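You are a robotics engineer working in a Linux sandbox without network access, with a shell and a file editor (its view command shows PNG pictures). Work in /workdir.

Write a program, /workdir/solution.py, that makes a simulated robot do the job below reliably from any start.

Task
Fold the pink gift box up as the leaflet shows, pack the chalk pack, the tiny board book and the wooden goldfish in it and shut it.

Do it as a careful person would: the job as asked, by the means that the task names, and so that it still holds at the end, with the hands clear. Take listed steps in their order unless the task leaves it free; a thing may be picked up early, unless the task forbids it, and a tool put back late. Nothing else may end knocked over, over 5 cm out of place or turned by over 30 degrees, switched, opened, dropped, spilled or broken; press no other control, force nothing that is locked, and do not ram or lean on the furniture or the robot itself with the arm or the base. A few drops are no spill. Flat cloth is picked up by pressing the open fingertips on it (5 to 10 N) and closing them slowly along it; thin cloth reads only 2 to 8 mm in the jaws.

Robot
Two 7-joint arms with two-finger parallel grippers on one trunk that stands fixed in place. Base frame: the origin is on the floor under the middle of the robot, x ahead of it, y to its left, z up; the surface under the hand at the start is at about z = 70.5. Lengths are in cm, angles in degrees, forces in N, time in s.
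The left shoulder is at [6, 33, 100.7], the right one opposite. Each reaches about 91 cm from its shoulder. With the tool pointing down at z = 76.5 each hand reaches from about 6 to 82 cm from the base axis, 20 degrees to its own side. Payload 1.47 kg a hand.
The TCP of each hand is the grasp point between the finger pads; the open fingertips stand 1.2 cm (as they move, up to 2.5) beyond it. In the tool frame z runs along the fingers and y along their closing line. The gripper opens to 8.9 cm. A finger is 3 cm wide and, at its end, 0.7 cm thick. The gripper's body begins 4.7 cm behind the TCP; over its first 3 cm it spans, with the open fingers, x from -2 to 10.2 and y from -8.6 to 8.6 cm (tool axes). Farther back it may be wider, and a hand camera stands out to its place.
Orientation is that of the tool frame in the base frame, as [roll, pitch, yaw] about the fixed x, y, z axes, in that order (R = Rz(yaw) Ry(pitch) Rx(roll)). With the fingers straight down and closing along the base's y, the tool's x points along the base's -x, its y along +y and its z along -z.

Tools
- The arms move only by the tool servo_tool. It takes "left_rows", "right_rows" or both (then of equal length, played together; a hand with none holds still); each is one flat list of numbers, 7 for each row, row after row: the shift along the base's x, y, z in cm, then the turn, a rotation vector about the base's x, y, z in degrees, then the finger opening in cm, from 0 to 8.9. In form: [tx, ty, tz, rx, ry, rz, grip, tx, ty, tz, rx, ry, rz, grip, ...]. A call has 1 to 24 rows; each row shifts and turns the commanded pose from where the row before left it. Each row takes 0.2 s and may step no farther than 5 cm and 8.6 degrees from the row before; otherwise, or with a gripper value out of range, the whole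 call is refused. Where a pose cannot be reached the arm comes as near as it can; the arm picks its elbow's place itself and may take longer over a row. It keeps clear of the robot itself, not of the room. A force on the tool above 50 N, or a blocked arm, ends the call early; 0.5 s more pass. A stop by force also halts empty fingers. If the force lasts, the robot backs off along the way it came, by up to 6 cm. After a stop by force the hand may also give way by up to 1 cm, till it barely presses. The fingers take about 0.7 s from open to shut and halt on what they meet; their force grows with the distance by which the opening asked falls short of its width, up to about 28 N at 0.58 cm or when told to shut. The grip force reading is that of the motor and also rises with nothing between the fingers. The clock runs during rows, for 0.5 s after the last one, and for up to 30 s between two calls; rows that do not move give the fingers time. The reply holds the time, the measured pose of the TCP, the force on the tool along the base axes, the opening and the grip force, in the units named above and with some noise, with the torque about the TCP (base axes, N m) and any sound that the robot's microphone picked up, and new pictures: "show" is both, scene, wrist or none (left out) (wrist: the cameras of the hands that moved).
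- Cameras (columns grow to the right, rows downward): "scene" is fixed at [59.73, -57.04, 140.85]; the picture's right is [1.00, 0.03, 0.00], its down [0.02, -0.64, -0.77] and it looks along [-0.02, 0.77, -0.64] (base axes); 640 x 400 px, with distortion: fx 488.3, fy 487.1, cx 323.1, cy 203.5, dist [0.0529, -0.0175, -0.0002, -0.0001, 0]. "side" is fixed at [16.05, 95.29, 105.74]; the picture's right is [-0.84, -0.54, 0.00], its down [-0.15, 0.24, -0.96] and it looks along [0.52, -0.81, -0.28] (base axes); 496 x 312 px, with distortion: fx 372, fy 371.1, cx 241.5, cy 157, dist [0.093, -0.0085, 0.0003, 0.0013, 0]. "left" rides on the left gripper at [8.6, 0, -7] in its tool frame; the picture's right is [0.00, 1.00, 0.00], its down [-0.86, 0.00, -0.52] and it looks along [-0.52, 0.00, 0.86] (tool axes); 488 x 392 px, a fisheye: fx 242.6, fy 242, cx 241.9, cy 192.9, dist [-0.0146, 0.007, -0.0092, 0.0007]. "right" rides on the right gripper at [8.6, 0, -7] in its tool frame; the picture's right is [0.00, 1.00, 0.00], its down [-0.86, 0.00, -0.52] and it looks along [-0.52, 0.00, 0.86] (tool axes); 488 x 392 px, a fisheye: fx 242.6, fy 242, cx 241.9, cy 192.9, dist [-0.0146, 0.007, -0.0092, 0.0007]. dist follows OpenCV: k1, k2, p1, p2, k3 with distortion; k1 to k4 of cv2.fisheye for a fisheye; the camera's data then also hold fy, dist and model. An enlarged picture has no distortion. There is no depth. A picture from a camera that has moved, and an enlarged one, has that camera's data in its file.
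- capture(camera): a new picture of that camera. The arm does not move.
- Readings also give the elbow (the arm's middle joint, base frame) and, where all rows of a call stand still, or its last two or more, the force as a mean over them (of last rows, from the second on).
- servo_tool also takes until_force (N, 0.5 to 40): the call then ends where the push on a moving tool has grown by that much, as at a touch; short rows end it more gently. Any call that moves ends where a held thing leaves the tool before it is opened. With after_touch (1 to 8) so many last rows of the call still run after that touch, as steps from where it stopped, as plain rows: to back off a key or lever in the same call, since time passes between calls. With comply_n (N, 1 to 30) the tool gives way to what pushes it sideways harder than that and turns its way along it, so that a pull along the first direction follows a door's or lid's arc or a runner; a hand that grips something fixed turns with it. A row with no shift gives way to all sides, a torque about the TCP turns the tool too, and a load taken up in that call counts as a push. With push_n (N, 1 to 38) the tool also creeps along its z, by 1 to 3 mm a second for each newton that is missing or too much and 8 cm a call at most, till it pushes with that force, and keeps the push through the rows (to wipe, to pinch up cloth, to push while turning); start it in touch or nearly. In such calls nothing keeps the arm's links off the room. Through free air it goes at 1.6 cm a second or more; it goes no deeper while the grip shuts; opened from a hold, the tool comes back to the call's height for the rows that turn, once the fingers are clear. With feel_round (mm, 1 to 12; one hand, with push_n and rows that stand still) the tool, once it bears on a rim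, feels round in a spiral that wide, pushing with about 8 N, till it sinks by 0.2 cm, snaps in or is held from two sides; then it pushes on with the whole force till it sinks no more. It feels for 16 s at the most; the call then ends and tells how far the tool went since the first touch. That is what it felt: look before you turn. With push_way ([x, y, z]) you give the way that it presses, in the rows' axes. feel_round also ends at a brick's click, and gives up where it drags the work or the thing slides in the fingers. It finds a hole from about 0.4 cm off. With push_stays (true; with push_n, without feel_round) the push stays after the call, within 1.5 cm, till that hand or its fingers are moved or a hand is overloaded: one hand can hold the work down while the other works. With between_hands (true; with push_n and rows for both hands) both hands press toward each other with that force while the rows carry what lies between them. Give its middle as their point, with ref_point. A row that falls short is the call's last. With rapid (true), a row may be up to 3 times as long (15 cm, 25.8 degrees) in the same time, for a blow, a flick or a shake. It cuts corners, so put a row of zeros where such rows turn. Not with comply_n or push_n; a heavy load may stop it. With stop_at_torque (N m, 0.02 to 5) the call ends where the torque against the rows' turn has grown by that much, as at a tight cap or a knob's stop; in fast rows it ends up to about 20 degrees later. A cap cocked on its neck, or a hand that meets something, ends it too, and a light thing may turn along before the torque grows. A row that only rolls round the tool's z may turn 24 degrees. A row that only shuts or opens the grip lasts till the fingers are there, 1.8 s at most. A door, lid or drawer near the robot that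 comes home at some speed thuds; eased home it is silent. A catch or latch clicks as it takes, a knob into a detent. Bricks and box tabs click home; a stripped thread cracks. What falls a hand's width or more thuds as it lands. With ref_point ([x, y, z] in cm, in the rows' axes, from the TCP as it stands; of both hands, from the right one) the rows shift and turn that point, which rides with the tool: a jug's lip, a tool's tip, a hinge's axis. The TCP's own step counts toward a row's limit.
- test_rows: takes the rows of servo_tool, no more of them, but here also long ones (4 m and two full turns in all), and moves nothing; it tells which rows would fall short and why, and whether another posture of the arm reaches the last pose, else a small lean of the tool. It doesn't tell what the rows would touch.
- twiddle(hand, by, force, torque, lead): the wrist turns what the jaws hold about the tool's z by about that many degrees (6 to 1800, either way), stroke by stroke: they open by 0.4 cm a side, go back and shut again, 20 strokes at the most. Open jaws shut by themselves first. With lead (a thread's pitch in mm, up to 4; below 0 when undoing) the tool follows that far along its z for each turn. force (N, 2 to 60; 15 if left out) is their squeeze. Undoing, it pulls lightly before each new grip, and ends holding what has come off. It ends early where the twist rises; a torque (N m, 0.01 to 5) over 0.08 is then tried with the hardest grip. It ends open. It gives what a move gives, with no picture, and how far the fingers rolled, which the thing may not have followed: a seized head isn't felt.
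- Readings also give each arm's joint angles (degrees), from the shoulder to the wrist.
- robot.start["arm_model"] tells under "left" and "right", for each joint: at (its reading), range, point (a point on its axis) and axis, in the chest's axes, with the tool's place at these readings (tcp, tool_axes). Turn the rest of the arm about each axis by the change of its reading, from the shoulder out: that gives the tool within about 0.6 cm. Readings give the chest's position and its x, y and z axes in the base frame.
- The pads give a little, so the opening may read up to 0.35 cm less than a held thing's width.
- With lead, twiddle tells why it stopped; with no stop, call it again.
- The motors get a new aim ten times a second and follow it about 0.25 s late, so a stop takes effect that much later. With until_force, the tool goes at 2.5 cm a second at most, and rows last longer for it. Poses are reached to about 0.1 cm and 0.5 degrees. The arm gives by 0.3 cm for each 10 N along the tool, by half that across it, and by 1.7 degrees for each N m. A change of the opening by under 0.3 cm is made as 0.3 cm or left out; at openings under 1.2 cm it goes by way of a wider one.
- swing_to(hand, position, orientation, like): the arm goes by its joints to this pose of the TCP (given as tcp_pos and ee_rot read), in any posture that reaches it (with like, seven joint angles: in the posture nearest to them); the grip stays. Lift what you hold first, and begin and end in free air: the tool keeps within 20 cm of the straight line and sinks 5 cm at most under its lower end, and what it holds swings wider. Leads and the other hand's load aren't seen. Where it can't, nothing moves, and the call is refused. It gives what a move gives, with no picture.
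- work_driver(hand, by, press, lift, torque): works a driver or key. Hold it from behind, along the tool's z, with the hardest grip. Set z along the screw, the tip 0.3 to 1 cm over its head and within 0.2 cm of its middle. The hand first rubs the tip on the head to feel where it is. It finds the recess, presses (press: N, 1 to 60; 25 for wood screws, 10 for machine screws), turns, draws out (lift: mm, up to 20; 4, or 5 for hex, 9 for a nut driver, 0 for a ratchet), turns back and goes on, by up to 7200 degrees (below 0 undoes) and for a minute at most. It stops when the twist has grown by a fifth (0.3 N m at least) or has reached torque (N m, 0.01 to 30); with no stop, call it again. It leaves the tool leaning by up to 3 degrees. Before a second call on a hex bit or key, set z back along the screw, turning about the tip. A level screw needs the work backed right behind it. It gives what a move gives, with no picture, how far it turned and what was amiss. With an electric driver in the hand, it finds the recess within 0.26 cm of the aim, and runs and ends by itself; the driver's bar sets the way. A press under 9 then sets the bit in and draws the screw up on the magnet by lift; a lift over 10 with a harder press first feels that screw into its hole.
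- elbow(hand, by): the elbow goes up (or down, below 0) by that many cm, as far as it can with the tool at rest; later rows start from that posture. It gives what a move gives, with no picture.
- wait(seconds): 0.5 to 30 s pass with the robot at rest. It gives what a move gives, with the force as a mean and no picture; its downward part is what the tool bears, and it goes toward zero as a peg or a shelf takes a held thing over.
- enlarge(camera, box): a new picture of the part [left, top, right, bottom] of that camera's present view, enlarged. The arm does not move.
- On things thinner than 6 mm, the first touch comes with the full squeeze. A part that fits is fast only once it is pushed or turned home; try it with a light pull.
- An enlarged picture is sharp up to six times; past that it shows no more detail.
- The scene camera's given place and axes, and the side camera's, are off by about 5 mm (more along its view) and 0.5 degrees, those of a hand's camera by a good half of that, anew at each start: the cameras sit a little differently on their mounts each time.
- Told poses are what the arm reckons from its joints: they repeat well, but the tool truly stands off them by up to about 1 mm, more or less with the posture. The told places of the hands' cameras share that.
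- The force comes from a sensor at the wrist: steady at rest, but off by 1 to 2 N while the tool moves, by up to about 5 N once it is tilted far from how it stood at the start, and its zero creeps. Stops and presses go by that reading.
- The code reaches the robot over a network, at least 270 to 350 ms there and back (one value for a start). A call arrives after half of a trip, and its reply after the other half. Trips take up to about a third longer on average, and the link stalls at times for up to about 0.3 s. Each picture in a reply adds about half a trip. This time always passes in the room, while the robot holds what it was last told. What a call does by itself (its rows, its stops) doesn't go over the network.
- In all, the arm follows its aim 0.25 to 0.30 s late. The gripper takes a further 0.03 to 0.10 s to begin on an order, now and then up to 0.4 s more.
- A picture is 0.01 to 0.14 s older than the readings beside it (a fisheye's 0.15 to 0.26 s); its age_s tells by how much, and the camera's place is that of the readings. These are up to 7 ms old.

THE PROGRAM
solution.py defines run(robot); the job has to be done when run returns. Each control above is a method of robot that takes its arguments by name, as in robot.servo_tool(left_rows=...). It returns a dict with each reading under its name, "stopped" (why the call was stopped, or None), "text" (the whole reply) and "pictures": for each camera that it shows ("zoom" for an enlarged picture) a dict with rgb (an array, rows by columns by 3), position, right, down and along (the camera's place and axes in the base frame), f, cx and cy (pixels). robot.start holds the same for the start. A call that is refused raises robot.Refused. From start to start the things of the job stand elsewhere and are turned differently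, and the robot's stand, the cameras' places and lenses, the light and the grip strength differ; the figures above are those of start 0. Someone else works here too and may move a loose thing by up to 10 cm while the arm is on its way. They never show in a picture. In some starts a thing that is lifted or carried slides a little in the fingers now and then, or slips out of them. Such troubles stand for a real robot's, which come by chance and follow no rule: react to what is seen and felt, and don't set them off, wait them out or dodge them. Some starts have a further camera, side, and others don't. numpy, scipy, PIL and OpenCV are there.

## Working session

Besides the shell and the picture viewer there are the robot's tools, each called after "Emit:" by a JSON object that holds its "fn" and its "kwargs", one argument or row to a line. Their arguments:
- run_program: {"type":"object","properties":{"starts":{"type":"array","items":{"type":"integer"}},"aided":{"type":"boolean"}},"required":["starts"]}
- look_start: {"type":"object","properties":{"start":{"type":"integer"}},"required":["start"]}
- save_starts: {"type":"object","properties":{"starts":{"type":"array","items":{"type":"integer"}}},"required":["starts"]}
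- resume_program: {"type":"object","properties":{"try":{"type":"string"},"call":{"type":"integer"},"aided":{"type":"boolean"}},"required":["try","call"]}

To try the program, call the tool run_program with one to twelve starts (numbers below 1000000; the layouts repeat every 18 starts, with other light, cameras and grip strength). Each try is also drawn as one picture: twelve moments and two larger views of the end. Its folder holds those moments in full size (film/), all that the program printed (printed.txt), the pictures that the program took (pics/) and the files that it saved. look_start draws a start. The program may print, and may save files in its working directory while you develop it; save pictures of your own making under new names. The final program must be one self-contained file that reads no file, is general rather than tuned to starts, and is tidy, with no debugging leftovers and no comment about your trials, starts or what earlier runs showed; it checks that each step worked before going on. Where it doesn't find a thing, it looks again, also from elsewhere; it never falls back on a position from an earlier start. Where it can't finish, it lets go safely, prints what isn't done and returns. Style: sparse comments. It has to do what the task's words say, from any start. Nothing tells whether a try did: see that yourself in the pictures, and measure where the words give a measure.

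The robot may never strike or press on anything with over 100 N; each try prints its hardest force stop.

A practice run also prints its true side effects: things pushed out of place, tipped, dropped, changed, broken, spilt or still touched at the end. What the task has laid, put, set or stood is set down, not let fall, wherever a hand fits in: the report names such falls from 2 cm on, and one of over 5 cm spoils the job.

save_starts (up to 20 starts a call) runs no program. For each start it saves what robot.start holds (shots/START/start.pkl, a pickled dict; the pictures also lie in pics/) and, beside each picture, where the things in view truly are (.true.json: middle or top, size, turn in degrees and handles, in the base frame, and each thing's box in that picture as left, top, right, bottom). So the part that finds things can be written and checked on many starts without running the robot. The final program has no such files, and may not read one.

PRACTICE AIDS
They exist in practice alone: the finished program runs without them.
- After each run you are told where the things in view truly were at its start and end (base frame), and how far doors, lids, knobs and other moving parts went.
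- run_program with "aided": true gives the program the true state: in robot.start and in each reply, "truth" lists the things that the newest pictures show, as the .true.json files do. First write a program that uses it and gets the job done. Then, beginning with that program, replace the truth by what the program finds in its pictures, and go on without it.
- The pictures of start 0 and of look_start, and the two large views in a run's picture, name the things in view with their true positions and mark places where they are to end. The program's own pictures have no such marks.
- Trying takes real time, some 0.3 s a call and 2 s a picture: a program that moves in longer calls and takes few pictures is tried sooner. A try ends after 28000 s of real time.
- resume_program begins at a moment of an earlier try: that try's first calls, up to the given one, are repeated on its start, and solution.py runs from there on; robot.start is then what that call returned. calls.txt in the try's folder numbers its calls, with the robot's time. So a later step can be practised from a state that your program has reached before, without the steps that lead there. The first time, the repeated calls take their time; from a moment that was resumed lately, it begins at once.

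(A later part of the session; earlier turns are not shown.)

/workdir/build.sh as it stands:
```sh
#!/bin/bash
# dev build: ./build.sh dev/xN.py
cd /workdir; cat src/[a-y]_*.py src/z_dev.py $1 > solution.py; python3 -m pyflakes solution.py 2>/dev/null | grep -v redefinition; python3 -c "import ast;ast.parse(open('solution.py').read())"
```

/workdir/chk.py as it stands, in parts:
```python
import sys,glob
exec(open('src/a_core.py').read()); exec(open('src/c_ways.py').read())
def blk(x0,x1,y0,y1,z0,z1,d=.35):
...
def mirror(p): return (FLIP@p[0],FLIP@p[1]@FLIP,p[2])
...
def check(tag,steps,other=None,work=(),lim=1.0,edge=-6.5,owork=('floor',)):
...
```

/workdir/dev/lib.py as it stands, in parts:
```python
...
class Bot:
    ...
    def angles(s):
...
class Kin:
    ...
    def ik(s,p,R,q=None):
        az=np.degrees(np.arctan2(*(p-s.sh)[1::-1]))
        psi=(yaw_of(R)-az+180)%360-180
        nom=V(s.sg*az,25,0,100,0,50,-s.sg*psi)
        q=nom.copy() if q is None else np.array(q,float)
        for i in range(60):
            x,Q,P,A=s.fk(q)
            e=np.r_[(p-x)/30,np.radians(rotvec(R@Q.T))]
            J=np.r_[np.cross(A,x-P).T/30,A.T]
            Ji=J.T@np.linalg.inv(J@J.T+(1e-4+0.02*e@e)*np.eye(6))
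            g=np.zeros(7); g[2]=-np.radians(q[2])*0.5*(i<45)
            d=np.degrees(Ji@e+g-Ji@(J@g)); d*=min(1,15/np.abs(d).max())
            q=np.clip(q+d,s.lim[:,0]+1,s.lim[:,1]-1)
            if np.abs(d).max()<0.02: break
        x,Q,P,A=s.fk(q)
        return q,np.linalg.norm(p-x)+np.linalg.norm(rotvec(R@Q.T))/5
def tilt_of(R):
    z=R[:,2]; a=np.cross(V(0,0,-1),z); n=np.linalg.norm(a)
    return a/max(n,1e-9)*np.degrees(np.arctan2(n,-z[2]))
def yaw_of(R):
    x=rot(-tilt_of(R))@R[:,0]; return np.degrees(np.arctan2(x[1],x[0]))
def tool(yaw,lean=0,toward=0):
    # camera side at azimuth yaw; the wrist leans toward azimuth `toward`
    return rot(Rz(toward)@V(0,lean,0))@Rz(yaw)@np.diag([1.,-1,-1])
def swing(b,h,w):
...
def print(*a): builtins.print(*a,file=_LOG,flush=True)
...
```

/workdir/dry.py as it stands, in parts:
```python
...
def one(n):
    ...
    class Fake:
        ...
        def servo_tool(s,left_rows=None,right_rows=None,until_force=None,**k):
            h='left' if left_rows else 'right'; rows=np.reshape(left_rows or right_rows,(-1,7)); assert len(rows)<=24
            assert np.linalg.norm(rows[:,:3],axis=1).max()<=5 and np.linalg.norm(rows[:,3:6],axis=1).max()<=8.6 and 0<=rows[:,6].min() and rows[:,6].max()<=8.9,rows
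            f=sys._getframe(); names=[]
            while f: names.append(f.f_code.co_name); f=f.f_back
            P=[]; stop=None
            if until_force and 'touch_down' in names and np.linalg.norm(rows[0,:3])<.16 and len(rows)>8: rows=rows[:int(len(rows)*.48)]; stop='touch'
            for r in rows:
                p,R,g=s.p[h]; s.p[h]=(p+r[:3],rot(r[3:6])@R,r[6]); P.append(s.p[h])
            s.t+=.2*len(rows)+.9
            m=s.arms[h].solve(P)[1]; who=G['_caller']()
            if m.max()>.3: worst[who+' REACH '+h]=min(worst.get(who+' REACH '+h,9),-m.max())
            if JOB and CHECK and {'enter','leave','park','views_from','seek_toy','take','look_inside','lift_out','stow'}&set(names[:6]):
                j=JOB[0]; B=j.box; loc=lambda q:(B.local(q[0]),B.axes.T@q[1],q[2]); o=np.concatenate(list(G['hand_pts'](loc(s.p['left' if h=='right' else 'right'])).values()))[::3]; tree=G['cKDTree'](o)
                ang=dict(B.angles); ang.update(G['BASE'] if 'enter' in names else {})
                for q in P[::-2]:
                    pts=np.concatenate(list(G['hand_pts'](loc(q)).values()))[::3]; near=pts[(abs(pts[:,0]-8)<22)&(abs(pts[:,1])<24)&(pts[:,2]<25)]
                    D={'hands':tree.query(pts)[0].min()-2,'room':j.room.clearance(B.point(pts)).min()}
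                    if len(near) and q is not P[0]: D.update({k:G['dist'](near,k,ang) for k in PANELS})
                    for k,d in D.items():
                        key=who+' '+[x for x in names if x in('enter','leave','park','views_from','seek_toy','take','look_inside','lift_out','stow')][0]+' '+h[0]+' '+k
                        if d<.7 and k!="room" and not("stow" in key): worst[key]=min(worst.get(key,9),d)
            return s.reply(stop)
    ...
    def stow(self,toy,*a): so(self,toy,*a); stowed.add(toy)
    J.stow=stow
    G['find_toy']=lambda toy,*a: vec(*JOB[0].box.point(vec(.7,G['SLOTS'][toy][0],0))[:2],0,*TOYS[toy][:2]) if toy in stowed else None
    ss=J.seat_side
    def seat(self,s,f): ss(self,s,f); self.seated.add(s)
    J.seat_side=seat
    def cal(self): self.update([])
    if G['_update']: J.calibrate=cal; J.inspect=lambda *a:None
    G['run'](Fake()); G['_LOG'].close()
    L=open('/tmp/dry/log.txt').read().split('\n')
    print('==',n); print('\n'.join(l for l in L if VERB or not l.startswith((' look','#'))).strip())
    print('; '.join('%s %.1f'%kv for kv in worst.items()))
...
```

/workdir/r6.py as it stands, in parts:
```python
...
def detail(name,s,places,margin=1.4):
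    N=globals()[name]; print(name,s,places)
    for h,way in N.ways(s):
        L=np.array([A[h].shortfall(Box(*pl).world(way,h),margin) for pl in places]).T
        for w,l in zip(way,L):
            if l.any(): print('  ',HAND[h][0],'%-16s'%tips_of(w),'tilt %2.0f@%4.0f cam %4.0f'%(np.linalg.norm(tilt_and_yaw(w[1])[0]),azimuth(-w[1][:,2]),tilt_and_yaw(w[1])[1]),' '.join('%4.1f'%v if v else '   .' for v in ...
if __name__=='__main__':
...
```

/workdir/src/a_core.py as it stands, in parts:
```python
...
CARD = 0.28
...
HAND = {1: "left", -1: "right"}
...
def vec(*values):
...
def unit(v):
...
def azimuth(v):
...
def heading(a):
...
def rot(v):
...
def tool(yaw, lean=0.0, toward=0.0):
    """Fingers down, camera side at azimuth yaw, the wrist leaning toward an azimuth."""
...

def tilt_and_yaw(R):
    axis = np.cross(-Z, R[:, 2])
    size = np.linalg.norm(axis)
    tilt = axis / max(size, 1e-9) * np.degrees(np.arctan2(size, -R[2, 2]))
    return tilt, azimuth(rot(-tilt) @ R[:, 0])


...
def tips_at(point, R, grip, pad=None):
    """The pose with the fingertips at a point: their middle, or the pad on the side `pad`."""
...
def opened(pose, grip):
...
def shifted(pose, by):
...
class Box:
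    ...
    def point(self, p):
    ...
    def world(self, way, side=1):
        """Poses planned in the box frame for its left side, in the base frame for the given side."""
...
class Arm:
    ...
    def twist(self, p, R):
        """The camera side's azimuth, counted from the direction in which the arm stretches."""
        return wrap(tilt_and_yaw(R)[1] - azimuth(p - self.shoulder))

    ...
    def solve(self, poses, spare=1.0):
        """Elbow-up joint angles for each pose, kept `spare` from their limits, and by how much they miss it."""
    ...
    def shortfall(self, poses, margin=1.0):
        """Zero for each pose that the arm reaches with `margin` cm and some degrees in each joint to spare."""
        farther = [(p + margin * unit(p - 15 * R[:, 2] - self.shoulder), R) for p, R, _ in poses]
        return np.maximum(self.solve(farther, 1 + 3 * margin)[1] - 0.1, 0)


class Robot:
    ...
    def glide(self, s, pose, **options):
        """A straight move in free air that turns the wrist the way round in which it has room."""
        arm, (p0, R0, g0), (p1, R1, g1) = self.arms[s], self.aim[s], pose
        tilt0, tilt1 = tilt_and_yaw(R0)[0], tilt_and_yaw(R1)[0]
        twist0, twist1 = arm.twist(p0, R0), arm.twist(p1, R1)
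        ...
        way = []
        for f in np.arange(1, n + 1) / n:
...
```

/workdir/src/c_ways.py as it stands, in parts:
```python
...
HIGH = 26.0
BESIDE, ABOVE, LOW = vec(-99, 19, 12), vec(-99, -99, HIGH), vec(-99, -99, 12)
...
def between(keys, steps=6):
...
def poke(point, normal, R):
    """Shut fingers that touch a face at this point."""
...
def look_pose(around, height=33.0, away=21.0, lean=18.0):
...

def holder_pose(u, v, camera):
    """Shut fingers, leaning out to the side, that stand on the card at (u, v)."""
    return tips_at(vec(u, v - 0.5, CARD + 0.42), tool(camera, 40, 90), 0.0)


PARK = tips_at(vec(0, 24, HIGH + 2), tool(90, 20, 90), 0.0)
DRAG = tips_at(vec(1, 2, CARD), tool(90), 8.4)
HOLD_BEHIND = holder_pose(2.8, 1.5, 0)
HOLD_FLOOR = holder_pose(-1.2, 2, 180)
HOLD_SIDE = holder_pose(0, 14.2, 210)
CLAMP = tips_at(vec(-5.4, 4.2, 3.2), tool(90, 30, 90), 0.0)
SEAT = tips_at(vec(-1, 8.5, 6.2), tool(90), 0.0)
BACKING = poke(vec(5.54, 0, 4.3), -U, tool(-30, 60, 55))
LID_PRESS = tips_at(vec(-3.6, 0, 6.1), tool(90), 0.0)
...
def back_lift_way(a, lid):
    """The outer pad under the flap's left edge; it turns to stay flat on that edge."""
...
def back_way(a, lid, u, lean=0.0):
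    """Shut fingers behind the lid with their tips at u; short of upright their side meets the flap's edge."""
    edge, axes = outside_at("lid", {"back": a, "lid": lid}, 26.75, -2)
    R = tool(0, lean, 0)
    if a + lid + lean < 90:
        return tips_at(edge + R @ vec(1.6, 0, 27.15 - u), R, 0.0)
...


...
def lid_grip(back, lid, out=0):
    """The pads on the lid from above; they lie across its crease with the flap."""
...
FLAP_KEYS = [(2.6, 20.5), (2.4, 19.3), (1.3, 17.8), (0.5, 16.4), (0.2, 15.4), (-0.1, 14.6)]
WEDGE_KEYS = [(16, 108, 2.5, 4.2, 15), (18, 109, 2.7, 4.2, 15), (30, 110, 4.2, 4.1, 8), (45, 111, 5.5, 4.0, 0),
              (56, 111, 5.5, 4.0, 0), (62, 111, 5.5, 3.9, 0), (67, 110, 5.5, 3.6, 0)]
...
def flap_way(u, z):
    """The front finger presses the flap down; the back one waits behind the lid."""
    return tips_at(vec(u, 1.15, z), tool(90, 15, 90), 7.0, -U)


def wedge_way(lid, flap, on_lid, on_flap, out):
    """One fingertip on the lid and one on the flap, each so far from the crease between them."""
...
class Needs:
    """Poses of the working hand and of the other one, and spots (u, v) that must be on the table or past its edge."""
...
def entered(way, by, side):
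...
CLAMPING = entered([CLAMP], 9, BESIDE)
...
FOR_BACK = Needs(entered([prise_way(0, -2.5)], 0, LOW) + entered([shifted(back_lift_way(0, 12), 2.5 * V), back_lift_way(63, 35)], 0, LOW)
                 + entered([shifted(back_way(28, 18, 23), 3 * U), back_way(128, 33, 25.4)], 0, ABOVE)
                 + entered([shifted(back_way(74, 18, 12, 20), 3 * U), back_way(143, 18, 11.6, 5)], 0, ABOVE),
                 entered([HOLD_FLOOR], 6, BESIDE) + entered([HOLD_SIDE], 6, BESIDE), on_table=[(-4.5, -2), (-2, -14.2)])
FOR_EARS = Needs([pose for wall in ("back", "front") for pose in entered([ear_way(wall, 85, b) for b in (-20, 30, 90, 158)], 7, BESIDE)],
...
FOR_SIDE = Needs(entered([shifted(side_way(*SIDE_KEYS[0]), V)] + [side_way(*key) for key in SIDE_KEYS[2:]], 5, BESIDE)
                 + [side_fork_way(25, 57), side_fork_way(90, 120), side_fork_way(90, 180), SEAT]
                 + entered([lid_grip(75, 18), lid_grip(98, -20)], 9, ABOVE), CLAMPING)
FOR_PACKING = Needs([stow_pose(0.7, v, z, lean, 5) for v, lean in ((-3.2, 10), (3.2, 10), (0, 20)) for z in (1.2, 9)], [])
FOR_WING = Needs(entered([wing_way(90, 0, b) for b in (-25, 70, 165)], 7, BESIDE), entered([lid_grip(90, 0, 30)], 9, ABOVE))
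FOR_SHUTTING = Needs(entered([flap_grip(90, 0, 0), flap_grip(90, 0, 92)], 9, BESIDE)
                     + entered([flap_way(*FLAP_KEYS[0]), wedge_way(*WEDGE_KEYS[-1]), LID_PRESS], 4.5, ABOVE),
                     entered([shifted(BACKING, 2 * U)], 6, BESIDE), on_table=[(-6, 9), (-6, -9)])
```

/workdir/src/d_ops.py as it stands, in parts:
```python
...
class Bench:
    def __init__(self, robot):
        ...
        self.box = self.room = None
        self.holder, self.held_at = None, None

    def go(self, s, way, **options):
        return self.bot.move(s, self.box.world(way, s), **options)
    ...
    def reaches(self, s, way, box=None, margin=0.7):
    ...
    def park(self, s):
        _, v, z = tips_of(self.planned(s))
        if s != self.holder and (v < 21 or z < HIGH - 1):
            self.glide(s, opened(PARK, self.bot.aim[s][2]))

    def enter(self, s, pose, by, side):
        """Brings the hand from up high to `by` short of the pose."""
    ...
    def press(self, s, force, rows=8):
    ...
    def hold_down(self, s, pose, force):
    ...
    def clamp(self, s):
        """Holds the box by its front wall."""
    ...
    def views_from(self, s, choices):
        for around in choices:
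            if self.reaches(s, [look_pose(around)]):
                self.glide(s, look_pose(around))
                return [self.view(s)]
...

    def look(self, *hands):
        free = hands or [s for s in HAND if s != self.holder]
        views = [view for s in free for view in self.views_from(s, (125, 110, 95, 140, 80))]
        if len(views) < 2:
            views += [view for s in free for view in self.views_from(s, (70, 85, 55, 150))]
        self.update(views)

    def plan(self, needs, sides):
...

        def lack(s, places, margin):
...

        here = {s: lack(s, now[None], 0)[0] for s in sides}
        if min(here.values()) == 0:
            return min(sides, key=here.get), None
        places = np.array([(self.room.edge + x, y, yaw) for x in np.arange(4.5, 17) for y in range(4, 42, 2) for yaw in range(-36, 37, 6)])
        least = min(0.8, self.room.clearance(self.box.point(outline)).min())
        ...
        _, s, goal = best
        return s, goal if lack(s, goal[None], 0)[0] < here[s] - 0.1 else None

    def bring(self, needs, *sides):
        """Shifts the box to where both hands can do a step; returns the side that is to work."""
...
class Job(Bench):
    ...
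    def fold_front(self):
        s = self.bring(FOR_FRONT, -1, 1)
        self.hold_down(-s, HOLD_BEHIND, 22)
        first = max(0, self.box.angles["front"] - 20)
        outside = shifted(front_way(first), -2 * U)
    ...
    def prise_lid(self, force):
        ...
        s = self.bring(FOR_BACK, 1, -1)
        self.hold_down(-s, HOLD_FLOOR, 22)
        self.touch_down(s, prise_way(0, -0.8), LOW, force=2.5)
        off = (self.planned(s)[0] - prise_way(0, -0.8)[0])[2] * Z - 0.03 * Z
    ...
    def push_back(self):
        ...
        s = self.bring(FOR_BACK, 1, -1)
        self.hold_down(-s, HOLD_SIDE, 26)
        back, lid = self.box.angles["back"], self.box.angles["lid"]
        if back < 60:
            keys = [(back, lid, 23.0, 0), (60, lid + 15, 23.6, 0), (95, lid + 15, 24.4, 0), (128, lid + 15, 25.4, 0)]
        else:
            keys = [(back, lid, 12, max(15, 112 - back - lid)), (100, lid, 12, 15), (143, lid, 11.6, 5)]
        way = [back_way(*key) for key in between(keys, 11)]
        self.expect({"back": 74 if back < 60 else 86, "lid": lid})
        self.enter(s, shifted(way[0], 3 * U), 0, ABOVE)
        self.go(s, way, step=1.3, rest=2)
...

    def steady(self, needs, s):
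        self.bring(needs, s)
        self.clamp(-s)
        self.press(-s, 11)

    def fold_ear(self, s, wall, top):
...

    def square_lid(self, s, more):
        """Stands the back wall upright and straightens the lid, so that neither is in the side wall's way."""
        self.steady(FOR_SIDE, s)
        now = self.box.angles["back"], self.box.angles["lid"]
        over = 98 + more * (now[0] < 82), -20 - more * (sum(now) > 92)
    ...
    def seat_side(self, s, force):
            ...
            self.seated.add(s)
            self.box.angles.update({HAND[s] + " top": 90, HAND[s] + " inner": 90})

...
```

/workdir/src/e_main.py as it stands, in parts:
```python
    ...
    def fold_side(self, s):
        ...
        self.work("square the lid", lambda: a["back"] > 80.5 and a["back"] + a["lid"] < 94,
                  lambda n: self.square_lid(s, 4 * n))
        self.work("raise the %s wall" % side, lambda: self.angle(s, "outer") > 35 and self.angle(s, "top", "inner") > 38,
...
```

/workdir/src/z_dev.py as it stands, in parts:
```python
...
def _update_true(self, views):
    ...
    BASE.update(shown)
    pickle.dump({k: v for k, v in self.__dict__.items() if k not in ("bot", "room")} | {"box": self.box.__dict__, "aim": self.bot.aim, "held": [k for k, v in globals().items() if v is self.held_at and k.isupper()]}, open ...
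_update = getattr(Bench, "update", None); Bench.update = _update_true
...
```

View /workdir/v/lay.jpg

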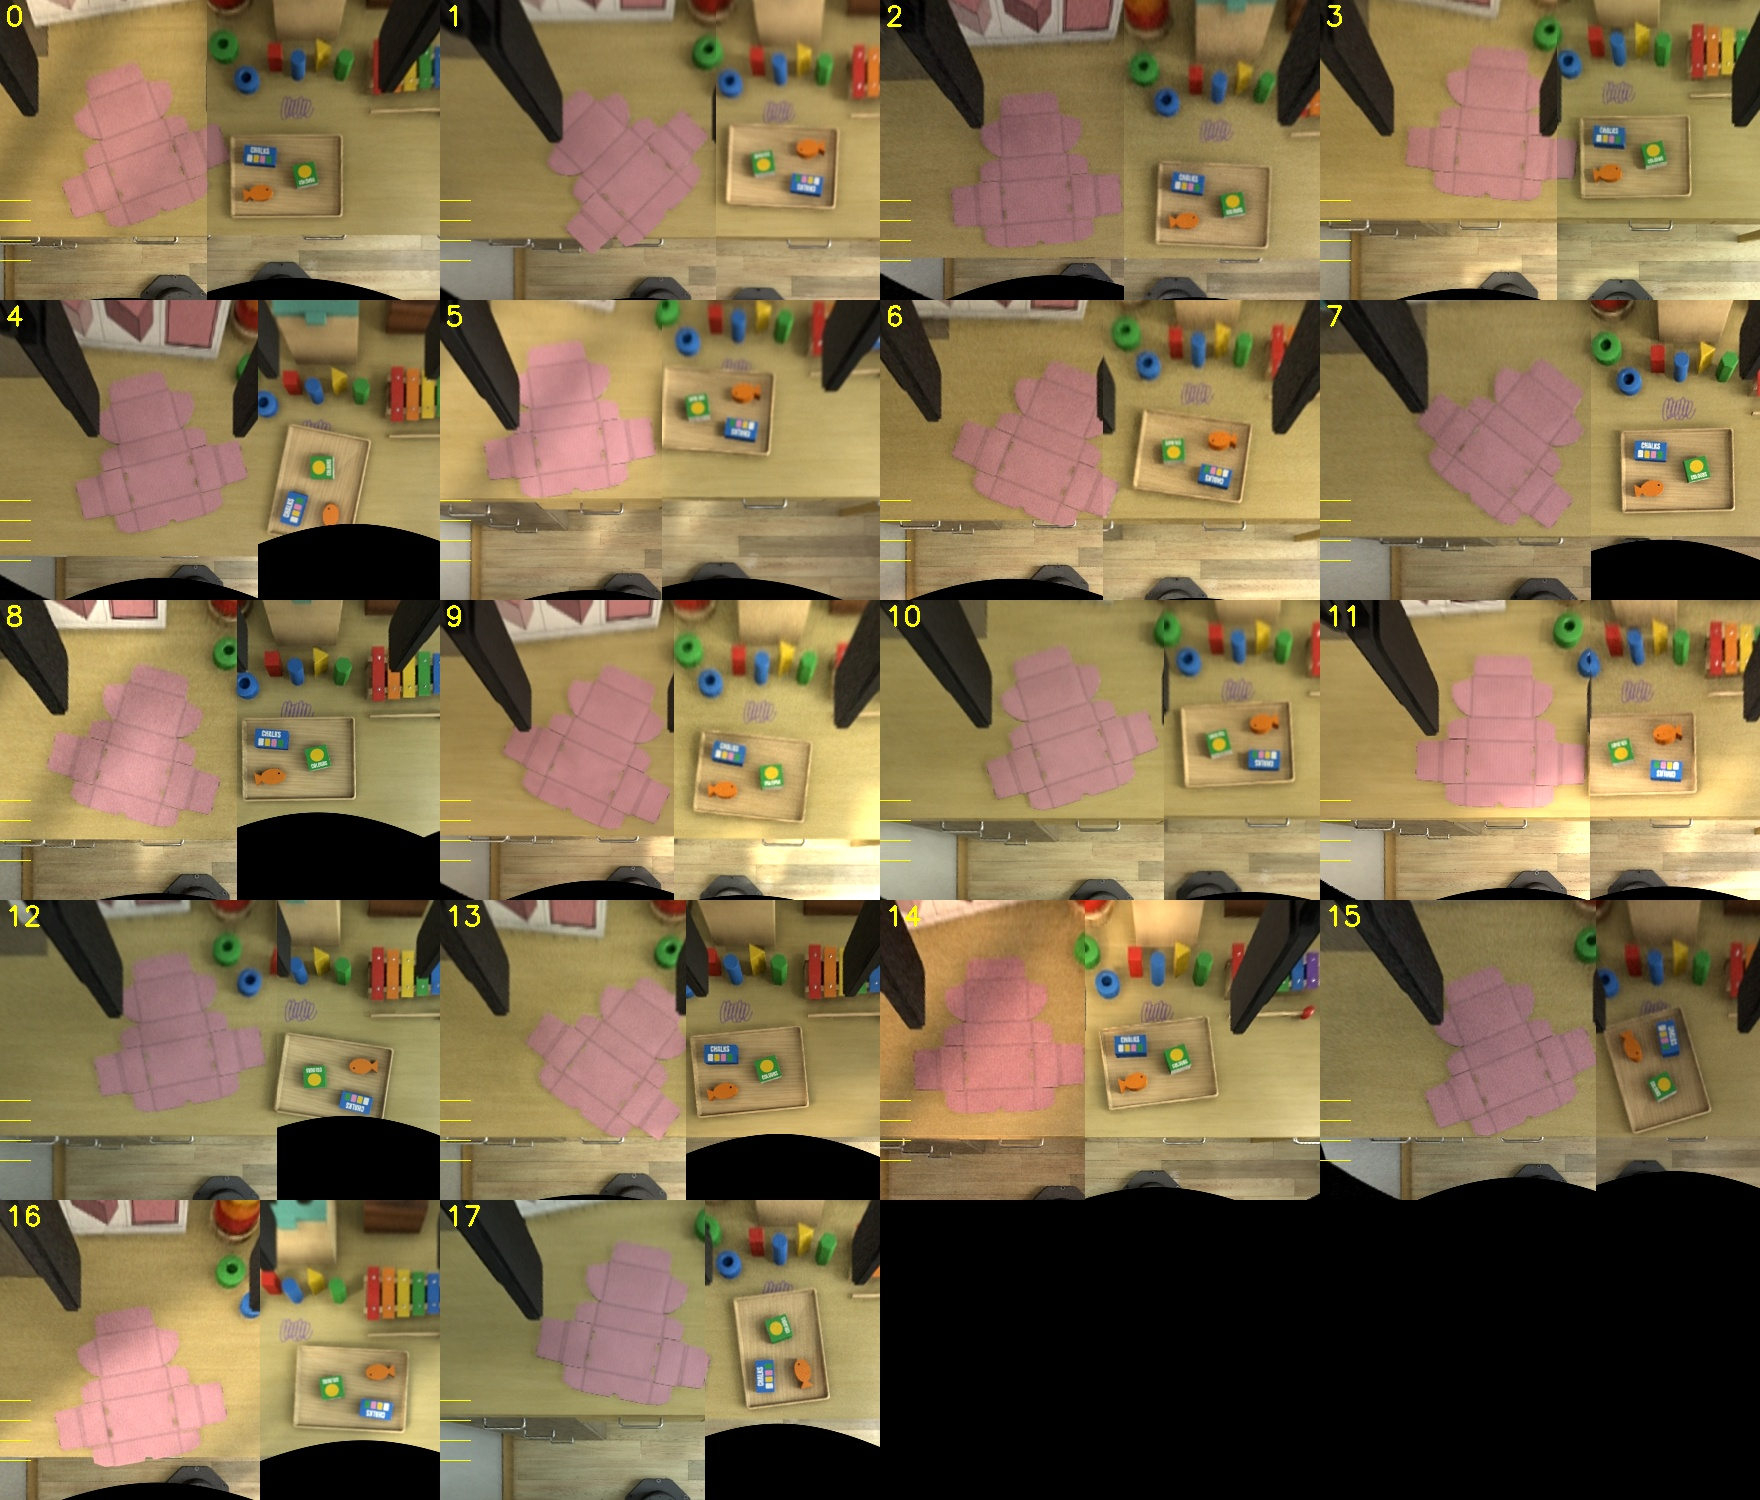

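```bash
cd /workdir && python3 - <<'E'
def sub(f,*pairs):
    s=open(f).read()
    for a,b in pairs:
        assert s.count(a)==1,(f,a,s.count(a)); s=s.replace(a,b)
    open(f,'w').write(s)
sub('src/a_core.py',
("""        return np.maximum(self.solve(farther, 1 + 3 * margin)[1] - 0.1, 0)
""","""        wound = np.abs([self.twist(p, R) for p, R in farther]) - 168 + 4 * margin
        return np.maximum(self.solve(farther, 1 + 3 * margin)[1] - 0.1, 0) + np.maximum(wound, 0) / 5

    def at_ease(self, point, grip):
        \"\"\"An easy pose with the fingertips at this point, or nearer to the shoulder if it is far.\"\"\"
        out = (point - self.shoulder) * (1, 1, 0)
        along = azimuth(out)
        return tips_at(point - max(0, np.linalg.norm(out) - 62) * unit(out), tool(along - 80 * self.sign, 10, along + 180), grip)
"""),
("""def tilt_and_yaw(R):
    axis = np.cross(-Z, R[:, 2])
    size = np.linalg.norm(axis)
    tilt = axis / max(size, 1e-9) * np.degrees(np.arctan2(size, -R[2, 2]))
    return tilt, azimuth(rot(-tilt) @ R[:, 0])
""","""def tilt_of(R):
    size = np.hypot(R[0, 2], R[1, 2])
    return vec(R[1, 2], -R[0, 2], 0) / max(size, 1e-9) * np.degrees(np.arctan2(size, -R[2, 2]))


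def yaw_of(R):
    return azimuth((R[0, 0] - R[1, 1], R[1, 0] + R[0, 1]))
"""),
("tilt_and_yaw(R)[1]","yaw_of(R)"),
("tilt_and_yaw(R0)[0], tilt_and_yaw(R1)[0]","tilt_of(R0), tilt_of(R1)"))
sub('src/c_ways.py',
("PARK = tips_at(vec(0, 24, HIGH + 2), tool(90, 20, 90), 0.0)\n",""),
("HOLD_FLOOR = holder_pose(-1.2, 2, 180)","HOLD_FLOOR = holder_pose(1.0, 1.5, 235)"),
("HOLD_SIDE = holder_pose(0, 14.2, 210)","HOLD_SIDE = holder_pose(0, 14.2, 0)"),
("SEAT = tips_at(vec(-1, 8.5, 6.2), tool(90), 0.0)","SEAT = poke(vec(-1, 8.5, 6.2), -Z, tool(90, 15, 180))"),
("    R = tool(0, lean, 0)\n","    R = tool(0, lean, 0) if lean else tool(0, 20, 90)\n"),
("tool(90, 15, 90), 7.0, -U)","tool(90, np.interp(z, [14.6, 19.3], [15, 28]), 90), 7.0, -U)"),
("entered([shifted(back_way(28, 18, 23), 3 * U), back_way(128, 33, 25.4)], 0, ABOVE)","entered([shifted(back_way(28, 18, 23), 3 * U), back_way(128, 33, 25.4)], 0, LOW + 6 * Z)"),
("""SEAT]
                 + entered([lid_grip(75, 18), lid_grip(98, -20)], 9, ABOVE), CLAMPING)""","""SEAT], CLAMPING)
FOR_SQUARING = Needs(entered([lid_grip(75, 18), lid_grip(98, -20)], 9, ABOVE), CLAMPING)"""),
("flap_way(*FLAP_KEYS[0]), wedge_way(*WEDGE_KEYS[-1]), LID_PRESS]","flap_way(*FLAP_KEYS[0]), flap_way(*FLAP_KEYS[-1]), wedge_way(*WEDGE_KEYS[3]), LID_PRESS]"))
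sub('src/d_ops.py',
("""        if s != self.holder and (v < 21 or z < HIGH - 1):
            self.glide(s, opened(PARK, self.bot.aim[s][2]))
""","""        if s != self.holder and (v < 17 or z < HIGH - 1):
            self.bot.glide(s, self.bot.arms[s].at_ease(self.box.point(vec(0, 25 * s, HIGH + 2)), self.bot.aim[s][2]))
"""),
("""            if self.reaches(s, [look_pose(around)]):
""","""            if self.reaches(s, [look_pose(around)], margin=2.0) and abs(self.bot.arms[s].twist(*self.box.world([look_pose(around)], s)[0][:2])) < 140:
"""),
("(125, 110, 95, 140, 80)","(125, 110, 95, 80, 140, 65, 155)"),
("(70, 85, 55, 150)","(70, 55, 85, 200, 180, 160)"),
("range(-36, 37, 6)","range(-48, 55, 6)"),
("self.enter(s, shifted(way[0], 3 * U), 0, ABOVE)","self.enter(s, shifted(way[0], 3 * U), 0, LOW + 6 * Z if back < 40 else ABOVE)"),
("""    def steady(self, needs, s):
        self.bring(needs, s)
        self.clamp(-s)
        self.press(-s, 11)
""","""    def steady(self, needs, *sides):
        s = self.bring(needs, *sides)
        self.clamp(-s)
        self.press(-s, 11)
        return s
"""),
("""    def square_lid(self, s, more):""","""    def square_lid(self, more):"""),
("""        self.steady(FOR_SIDE, s)
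        now =""","""        s = self.steady(FOR_SQUARING, 1, -1)
        now ="""),
("""        here = {s: lack(s, now[None], 0)[0] for s in sides}
        if min(here.values()) == 0:
            return min(sides, key=here.get), None
""","""        here = {s: lack(s, now[None], 0)[0] for s in sides}
        if min(here.values()) <= self.tolerated.get((needs, sides), 0):
            return min(sides, key=here.get), None
"""),
("""        return s, goal if lack(s, goal[None], 0)[0] < here[s] - 0.1 else None
""","""        there = lack(s, goal[None], 0)[0]
        self.tolerated[needs, sides] = there + 0.5 * (there > 0)
        return s, goal if there < here[s] - 0.1 else None
"""),
("        self.holder, self.held_at = None, None\n","        self.holder, self.held_at = None, None\n        self.tolerated = {}\n"))
sub('src/e_main.py',("self.square_lid(s, 4 * n)","self.square_lid(4 * n)"))
sub('r6.py',("tilt_and_yaw(w[1])[0]","tilt_of(w[1])"),("tilt_and_yaw(w[1])[1]","yaw_of(w[1])"))
E
python3 - <<'E'
import os; os.chdir('/workdir')
exec(open('chk.py').read())
print(yaw_of(tool(37,50,110)), tilt_of(tool(37,50,110)), 50*heading(200))
A0={'front':83}
check('lift_back',[(a,back_lift_way(a,l),{**A0,'back':a,'lid':l}) for a,l in((0,12),(20,32),(40,35),(63,35))],mirror(HOLD_FLOOR),('flap','lid'),1.5)
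keys=[(28,17,23.0,0),(60,32,23.6,0),(95,32,24.4,0),(128,32,25.4,0)]
check('push1',[(round(k[0]),back_way(*k),{**A0,'back':k[0],'lid':k[1]}) for k in between(keys,4)],mirror(HOLD_SIDE),('flap','lid'),1.5,owork=('right outer','right top','right inner'))
keys=[(74,18,12,20),(100,18,12,15),(143,18,11.6,5)]
check('push2',[(round(k[0]),back_way(*k),{**A0,'back':k[0],'lid':k[1]}) for k in between(keys,4)],mirror(HOLD_SIDE),('back','lid'),1.5,owork=('right outer','right top','right inner'))
E
python3 r5.py
```

```text
37.0 [-46.98463104 -17.10100717   0.        ] [-46.98463104 -17.10100717   0.        ]
lift_back | hands 7.8@63 | f-/table 0.1@0; other body/right wing 0.3@63; link/flap 0.4@40; f-/left wing 0.8@40; other body/lid 0.9@63
push1 | hands 13.5@112 | link/flap 0.2@52; body/flap 0.9@28
push2 | hands 7.3@143 | blackbox/flap 0.0@74; other f-/right back ear 0.9@143; other f+/right back ear 1.4@143
FOR_FRONT 1                     FOR_FRONT -1
   42 411111 44443. .35556         42 31.... 41.... 82....
   48 ...... ...... ....39         48 2..... 3..... 83.234
   53 ...... .....3 ..1469         53 1..... 2..... 973467
   57 .....4 ....36 .24679         57 ...... 1...24 956789
FOR_BACK 1                      FOR_BACK -1
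   42 ...... ...... ......         42 468999 999999 999999
   48 32.... 2..... 31..14         48 899999 999999 999999
   53 765431 654321 764678         53 999999 999999 999999
   57 998767 987658 999999         57 999999 999999 999999
FOR_EARS 1                      FOR_EARS -1
   42 1...59 4....4 83....         42 .....7 3...59 ...389
   48 61..29 84...2 975...         48 ....69 ...499 ..2799
   53 96.... 984... 9985..         53 ...599 ..1899 ..6999
   57 995... 9973.. 999734         57 ..3899 ..5999 .48999
FOR_SIDE 1                      FOR_SIDE -1
   42 1..... 2..... 31....         42 .....1 2..... 2.....
   48 ...... 1..... 2.....         48 ...... 1..... 2.....
   53 ...... 1..... 2.....         53 ...... ...... 2....3
   57 ...... ...... 5...14         57 ...... .....3 433336
FOR_PACKING 1                   FOR_PACKING -1
   42 31.... 442... 13431.         42 ...... ...... 877654
   48 42.... 342... 13431.         48 .....1 321... 999877
   53 42.... 3431.. 13431.         53 .....2 554322 999999
   57 431... 3431.. 13431.         57 .....2 776554 999999
FOR_WING 1                      FOR_WING -1
   42 2..... 61.... 973.15         42 .....8 ....39 ....79
   48 83.... 972..3 998558         48 ....79 ...289 ...599
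   53 981..3 996.47 999989         53 ...499 ...699 ..2999
   57 996.36 999669 999999         57 ...899 ..2999 ..6999
FOR_SHUTTING 1                  FOR_SHUTTING -1
   42 ...179 ...699 416999         42 71.... 94.... 999657
   48 ..2799 3.6999 999999         48 972... 996.15 999999
   53 317999 779999 999999         53 996..6 999858 999999
   57 759999 999999 999999         57 999549 999999 999999
3.1420650482177734
```

```bash
cd /workdir && sed -i 's/HOLD_FLOOR = holder_pose(1.0, 1.5, 235)/HOLD_FLOOR = holder_pose(0.1, 1.5, 232)/; s/back_way(28, 18, 23)/back_way(28, 18, 23.5)/; s/back_way(74, 18, 12, 20)/back_way(74, 18, 12, 23)/' src/c_ways.py && sed -i 's/keys = \[(back, lid, 23.0, 0), (60, lid + 15, 23.6, 0), (95, lid + 15, 24.4, 0)/keys = [(back, lid, 23.5, 0), (60, lid + 15, 24.0, 0), (95, lid + 15, 24.5, 0)/; s/max(15, 112 - back - lid)/max(15, 115 - back - lid)/' src/d_ops.py && python3 - <<'E'
import os; os.chdir('/workdir')
exec(open('chk.py').read())
A0={'front':88}
check('lift_back',[(a,back_lift_way(a,l),{**A0,'back':a,'lid':l}) for a,l in((0,12),(20,32),(40,35),(63,35))],mirror(HOLD_FLOOR),('flap','lid'),1.8)
s=open('dry.py').read()
if 'EDGES' not in s:
    s=s.replace("    G['run'](Fake())","""    EDGES=[40.5,40.5,35,45,35,50,45,40.5,40.5,40.5,45,45,40.5,40.5,40.5,40.5,35,45]; ri=G['Room'].__init__
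    def rinit(self,*a): ri(self,*a); self.edge=EDGES[n]
    G['Room'].__init__=rinit
    G['run'](Fake())""")
    open('dry.py','w').write(s)
E
(python3 dry.py 2 5 3 > /tmp/d1.txt 2>&1); cat /tmp/d1.txt
```

```text
lift_back | hands 8.8@63 | f-/table 0.1@0; other body/front 0.2@0; link/flap 0.4@40; f-/left wing 0.8@40; other link/front 1.0@0; other link/right front ear 1.1@0; other body/right front ear 1.1@0; other body/right wing 1.2@63; link/lid 1.6@0; other body/lid 1.7@63
== 2
survey [50. 26.  5.] edge 35 tray [ 49.   -18.75  87.     0.51] []
  plan FOR_FRONT -1 [42.5 26.   0. ] lack [0.] [0.] 0.5s
Traceback (most recent call last):
  File "sol", line 1457, in run
  File "sol", line 1363, in run
  File "sol", line 1337, in do
  File "sol", line 935, in bring
  File "sol", line 892, in look
  File "sol", line 1428, in _update_true
_pickle.PicklingError: Can't pickle <class 'Needs'>: attribute lookup Needs on builtins failed

END n 28

== 5
survey [63.   32.75  8.  ] edge 50 tray [72.25 -4.5  87.    0.55] []
  plan FOR_FRONT 1 [55.5 30.  -6. ] lack [0.] [0.] 0.8s
Traceback (most recent call last):
  File "sol", line 1457, in run
  File "sol", line 1363, in run
  File "sol", line 1337, in do
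  File "sol", line 935, in bring
  File "sol", line 892, in look
  File "sol", line 1428, in _update_true
_pickle.PicklingError: Can't pickle <class 'Needs'>: attribute lookup Needs on builtins failed

END n 31

== 3
survey [61.5  22.25 -4.  ] edge 45 tray [ 60.75 -14.    90.     0.65] []
  plan FOR_FRONT -1 [52.5 24.   0. ] lack [0.] [0.] 0.4s
Traceback (most recent call last):
  File "sol", line 1457, in run
  File "sol", line 1363, in run
  File "sol", line 1337, in do
  File "sol", line 935, in bring
  File "sol", line 892, in look
  File "sol", line 1428, in _update_true
_pickle.PicklingError: Can't pickle <class 'Needs'>: attribute lookup Needs on builtins failed

END n 28
```

```bash
cd /workdir && cat > sub.py <<'E'
def sub(f,*pairs):
    f='/workdir/src/'+f if not f.startswith('/') else f
    s=open(f).read()
    for a,b in pairs:
        assert s.count(a)==1,(f,a,s.count(a)); s=s.replace(a,b)
    open(f,'w').write(s)
E
python3 - <<'E'
from sub import sub
sub('z_dev.py',('("bot", "room")','("bot", "room", "tolerated")'))
sub('c_ways.py',("HOLD_FLOOR = holder_pose(0.1, 1.5, 232)\n",""),
("entered([HOLD_FLOOR], 6, BESIDE) + entered","entered([HOLD_BEHIND], 6, BESIDE) + entered"),
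("def holder_pose(u, v, camera):","def holder_pose(u, v):"),("tool(camera, 40, 90)","tool(0, 40, 90)"),
("holder_pose(2.8, 1.5, 0)","holder_pose(2.8, 1.5)"),("holder_pose(0, 14.2, 0)","holder_pose(0, 14.2)"))
s=open('src/d_ops.py').read()
s=s.replace("self.hold_down(-s, HOLD_FLOOR, 22)\n        self.touch_down","self.hold_down(-s, HOLD_BEHIND, 22)\n        self.touch_down").replace("self.hold_down(-s, HOLD_FLOOR, 22)","self.hold_down(-s, HOLD_SIDE, 26)")
open('src/d_ops.py','w').write(s)
E
sed -i 's/HOLD_BEHIND/HOLD_FLOOR/g' src/*.py
(python3 dry.py 2 5 3 > /tmp/d1.txt 2>&1); cat /tmp/d1.txt
```

```text
== 2
survey [50. 26.  5.] edge 35 tray [ 49.   -18.75  87.     0.51] []
  plan FOR_FRONT -1 [42.5 26.   0. ] lack [0.] [0.] 0.5s
  plan FOR_SIDE -1 [42.5 30.   0. ] lack [0.] [0.] 0.5s
  plan FOR_PACKING -1 [41.5 26.   0. ] lack [0.] [0.] 0.3s
END n 783

== 5
survey [63.   32.75  8.  ] edge 50 tray [72.25 -4.5  87.    0.55] []
  plan FOR_FRONT 1 [55.5 30.  -6. ] lack [0.] [0.] 0.8s
  plan FOR_BACK 1 [55.5 28.   0. ] lack [0.] [5.1] 7.7s
  plan FOR_EARS -1 [ 56.5  14.  -42. ] lack [0.6] [0.] 1.3s
  plan FOR_EARS 1 [55.5 32.  18. ] lack [1.2] [0.] 3.4s
  plan FOR_SQUARING 1 [56.5 32.   0. ] lack [0.] [0.] 0.4s
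  plan FOR_PACKING -1 [57.5 20.  18. ] lack [0.] [1.] 1.6s
  plan FOR_WING -1 [57.5 22.  -6. ] lack [0.] [0.] 0.4s
  plan FOR_WING 1 [57.5 20.  12. ] lack [0.] [1.2] 2.1s
  plan FOR_SHUTTING -1 [56.5 18.  18. ] lack [2.3] [3.3] 6.1s
END n 888
lift_back:1020 REACH left -2.9; lift_back:1021 REACH left -2.8; lift_back:1022 REACH left -2.3; push_back:1038 REACH left -4.8; push_back:1039 REACH left -3.1; push_back:1041 REACH left -3.1; push_back:1042 REACH left -5.6; - REACH left -4.1; fold_ear:1059 REACH right -7.7; fold_ear:1054 REACH right -2.9; pack:1306 REACH right -2.1; fold_wing:1119 REACH left -1.1; fold_wing:1123 REACH right -6.4; bend_flap:1148 REACH right -6.1; bend_flap:1151 REACH right -2.1; bend_flap:1152 REACH right -0.8; tuck:1162 REACH right -2.8; tuck:1163 REACH right -2.3; tuck:1164 REACH right -2.1; tuck:1165 REACH right -0.6; press_lid:1173 REACH right -0.4
== 3
survey [61.5  22.25 -4.  ] edge 45 tray [ 60.75 -14.    90.     0.65] []
  plan FOR_FRONT -1 [52.5 24.   0. ] lack [0.] [0.] 0.5s
  plan FOR_BACK 1 [49.5 26.  24. ] lack [0.] [0.] 1.7s
  plan FOR_EARS -1 [52.5 28.  -6. ] lack [0.] [0.] 0.5s
  plan FOR_EARS 1 [52.5 28.  12. ] lack [0.] [0.] 0.6s
  plan FOR_SIDE -1 [52.5 30.  -6. ] lack [0.] [0.] 0.5s
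  plan FOR_PACKING -1 [51.5 20.   0. ] lack [0.] [0.] 0.5s
  plan FOR_WING -1 [51.5 22.   0. ] lack [0.] [0.] 0.5s
  plan FOR_WING 1 [52.5 22.  12. ] lack [0.] [0.] 0.4s
  plan FOR_SHUTTING -1 [53.5 12.  12. ] lack [1.4] [0.] 5.6s
END n 907
fold_wing:1123 REACH right -3.7; bend_flap:1148 REACH right -3.4
```

```bash
cd /workdir && python3 - <<'E'
import os; os.chdir('/workdir')
exec(open('chk.py').read())
A0={'front':88}
def hp(u,v,c,l=40): return tips_at(vec(u, v - 0.5, CARD + 0.42), tool(c, l, 90), 0.0)
for u,v,c,l in ((1.2,7.5,232,40),(1.2,7.5,215,40),(1.5,7.5,270,40),(1.5,7.5,250,45),(2,7.5,0,50),(0,7.5,0,50),(2,7.5,-30,45)):
  check('lift_back %s'%((u,v,c,l),),[(a,back_lift_way(a,li),{**A0,'back':a,'lid':li}) for a,li in((0,12),(10,25),(20,32),(30,35),(40,35),(50,35),(63,35))],mirror(hp(u,v,c,l)),('flap','lid','left wing'),1.8)
keys=[(74,18,12,23),(100,18,12,15),(143,18,11.6,5)]
for u,v in ((2.5,15),(2,14.2),(2.5,14.6)):
  check('push2',[(round(k[0]),back_way(*k),{**A0,'back':k[0],'lid':k[1]}) for k in between(keys,6)],mirror(hp(u,v,0)),('back','lid'),1.5,owork=('right outer','right top','right inner'))
E
```

```text
lift_back (1.2, 7.5, 232, 40) | hands 13.1@63 | other f-/right outer 0.0@0; f-/table 0.1@0; link/flap 0.4@50; other f+/right outer 0.4@0; other body/right wing 1.0@63; other body/right front ear 1.5@0; other link/right wing 1.6@63; link/lid 1.6@0
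lift_back (1.2, 7.5, 215, 40) | hands 14.0@50 | f-/table 0.1@0; other f-/right outer 0.1@0; link/flap 0.4@50; other f+/right outer 0.8@0; other body/right wing 0.9@63; link/lid 1.6@0
lift_back (1.5, 7.5, 270, 40) | hands 10.5@50 | other f+/right outer 0.1@0; other f-/right outer 0.1@0; f-/table 0.1@0; link/flap 0.4@50; other body/right wing 0.9@63; other link/right wing 1.1@63; other body/right back ear 1.1@63; other link/right back ear 1.3@63; link/lid 1.6@0
lift_back (1.5, 7.5, 250, 45) | hands 12.6@50 | other f-/right outer 0.0@0; f-/table 0.1@0; other f+/right outer 0.1@0; link/flap 0.4@50; other body/right back ear 1.2@63; other link/right wing 1.4@63; other body/right wing 1.5@63; link/lid 1.6@0; other link/right back ear 1.7@63; other body/right front ear 1.7@0
lift_back (2, 7.5, 0, 50) | hands 15.2@40 | f-/table 0.1@0; other cam/right wing 0.2@40; other f+/right outer 0.2@0; link/flap 0.4@50; other link/right inner 0.9@0; other link/right top 0.9@0; other link/right outer 1.1@0; other body/right inner 1.2@0; other body/right top 1.2@0; other f-/right outer 1.5@0; other body/right outer 1.6@0; link/lid 1.6@0; other f+/back 1.7@63
lift_back (0, 7.5, 0, 50) | hands 15.8@50 | f-/table 0.1@0; other f+/right outer 0.2@0; link/flap 0.4@50; other cam/right wing 0.7@50; other link/right inner 0.9@0; other link/right top 0.9@0; other link/right outer 1.1@0; other body/right inner 1.2@0; other body/right top 1.2@0; other f-/right outer 1.5@0; other body/right outer 1.6@0; link/lid 1.6@0
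lift_back (2, 7.5, -30, 45) | hands 12.5@30 | other cam/right wing 0.0@40; other f+/right outer 0.1@0; f-/table 0.1@0; link/flap 0.4@50; other f-/right outer 0.8@0; other body/right back ear 1.0@63; other cam/lid 1.2@50; other link/right back ear 1.5@63; link/lid 1.6@0; other body/right inner 1.6@0; other body/right top 1.7@0; other f+/back 1.8@63
push2 | hands 8.1@143 | blackbox/flap 0.5@74; other f-/right back ear 0.6@143; other f+/right back ear 1.1@143
push2 | hands 7.3@143 | other f-/right back ear 0.0@143; blackbox/flap 0.5@74; other f+/right back ear 0.6@143
push2 | hands 7.7@143 | other f-/right back ear 0.2@143; blackbox/flap 0.5@74; other f+/right back ear 0.8@143
```

```bash
cd /workdir && python3 - <<'E'
from sub import sub
s=open('src/c_ways.py').read()
a=s.index("def holder_pose"); b=s.index("DRAG =")
s=s[:a]+s[b:]; open('src/c_ways.py','w').write(s)
sub('c_ways.py',("HOLD_FLOOR = holder_pose(2.8, 1.5)\nHOLD_SIDE = holder_pose(0, 14.2)\n",
"""HOLD_MIDDLE = poke(vec(2.8, 1.0, CARD), -Z, tool(0, 40, 90))
HOLD_FLOOR = poke(vec(0.7, 6.0, CARD), -Z, tool(228, 40, 90))
HOLD_SIDE = poke(vec(0.3, 13.8, CARD), -Z, tool(0, 40, 90))
"""),
("entered([HOLD_FLOOR], 6, BESIDE), on_table=[(-3.5, 0)]","entered([HOLD_MIDDLE], 6, BESIDE), on_table=[(-2, 0)]"),
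("entered([HOLD_FLOOR], 6, BESIDE) + entered([HOLD_SIDE], 6, BESIDE), on_table=[(-4.5, -2), (-2, -14.2)])",
 "[pose for hold in (HOLD_MIDDLE, HOLD_FLOOR, HOLD_SIDE) for pose in entered([hold], 6, BESIDE)],\n                 on_table=[(-1, 0), (-2, -7), (-2, -14.2)])"))
sub('d_ops.py',("FOR_FRONT, -1, 1)\n        self.hold_down(-s, HOLD_FLOOR","FOR_FRONT, -1, 1)\n        self.hold_down(-s, HOLD_MIDDLE"),
("HOLD_FLOOR, 22)\n        self.touch_down","HOLD_MIDDLE, 22)\n        self.touch_down"),
("HOLD_SIDE, 26)\n        back, lid = self.box.angles[\"back\"], self.box.angles[\"lid\"]\n        way = [back_lift","HOLD_FLOOR, 24)\n        back, lid = self.box.angles[\"back\"], self.box.angles[\"lid\"]\n        way = [back_lift"),
("np.arange(4.5, 17)","np.arange(1.5, 15)"))
sub('/workdir/dry.py',("m=s.arms[h].solve(P)[1]; who=G['_caller']()","m=s.arms[h].solve(P)[1]; who=G['_caller']().split(':')[0]+'/'+'/'.join([x for x in names if x in G['Bench'].__dict__ and x not in ('go','glide','bring')][:2])"))
E
(python3 dry.py 5 > /tmp/d1.txt 2>&1); cat /tmp/d1.txt;  ./build.sh /dev/null
```

```text
== 5
survey [63.   32.75  8.  ] edge 50 tray [72.25 -4.5  87.    0.55] []
  plan FOR_FRONT -1 [53.5 30.  -6. ] lack [0.] [0.] 0.6s
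  plan FOR_BACK 1 [51.5 28.  12. ] lack [0.] [1.3] 6.2s
  plan FOR_EARS -1 [ 56.5  14.  -42. ] lack [0.6] [0.] 1.2s
  plan FOR_EARS 1 [55.5 32.  18. ] lack [1.2] [0.] 3.1s
  plan FOR_SQUARING 1 [56.5 32.   0. ] lack [0.] [0.] 0.4s
  plan FOR_PACKING -1 [ 56.5  16.  -12. ] lack [0.] [0.] 1.5s
  plan FOR_WING 1 [56.5 20.  12. ] lack [0.] [0.] 2.1s
  plan FOR_SHUTTING -1 [56.5 18.  18. ] lack [2.3] [3.3] 5.6s
END n 887
push_back/enter REACH left -0.4; fold_ear/leave REACH right -7.7; fold_ear/park/leave REACH right -6.4; fold_ear/enter REACH right -2.9; pack/ REACH right -2.1; fold_wing/leave/let_go REACH left -1.8; fold_wing/enter/pinch REACH right -5.7; fold_wing/pinch REACH right -5.0; bend_flap/let_go/holds REACH right -4.4; bend_flap/leave/let_go REACH right -5.5; bend_flap/park/leave REACH right -2.5; bend_flap/enter/pinch REACH right -2.1; bend_flap/pinch REACH right -1.1; bend_flap/ REACH right -0.8; tuck/enter REACH right -2.8; tuck/ REACH right -2.3; press_lid/enter REACH right -0.4
```

```bash
cd /workdir && python3 - <<'E'
from sub import sub
sub('d_ops.py',("""            self.box.angles.update({HAND[s] + " top": 90, HAND[s] + " inner": 90})""","""            self.box.angles.update({HAND[s] + " top": 90, HAND[s] + " inner": 90, "back": 89})"""))
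E
echo 'WATCH |= {"raise_side"}' > dev/y1.py; ./build.sh dev/y1.py
```

```text
(no output)
```

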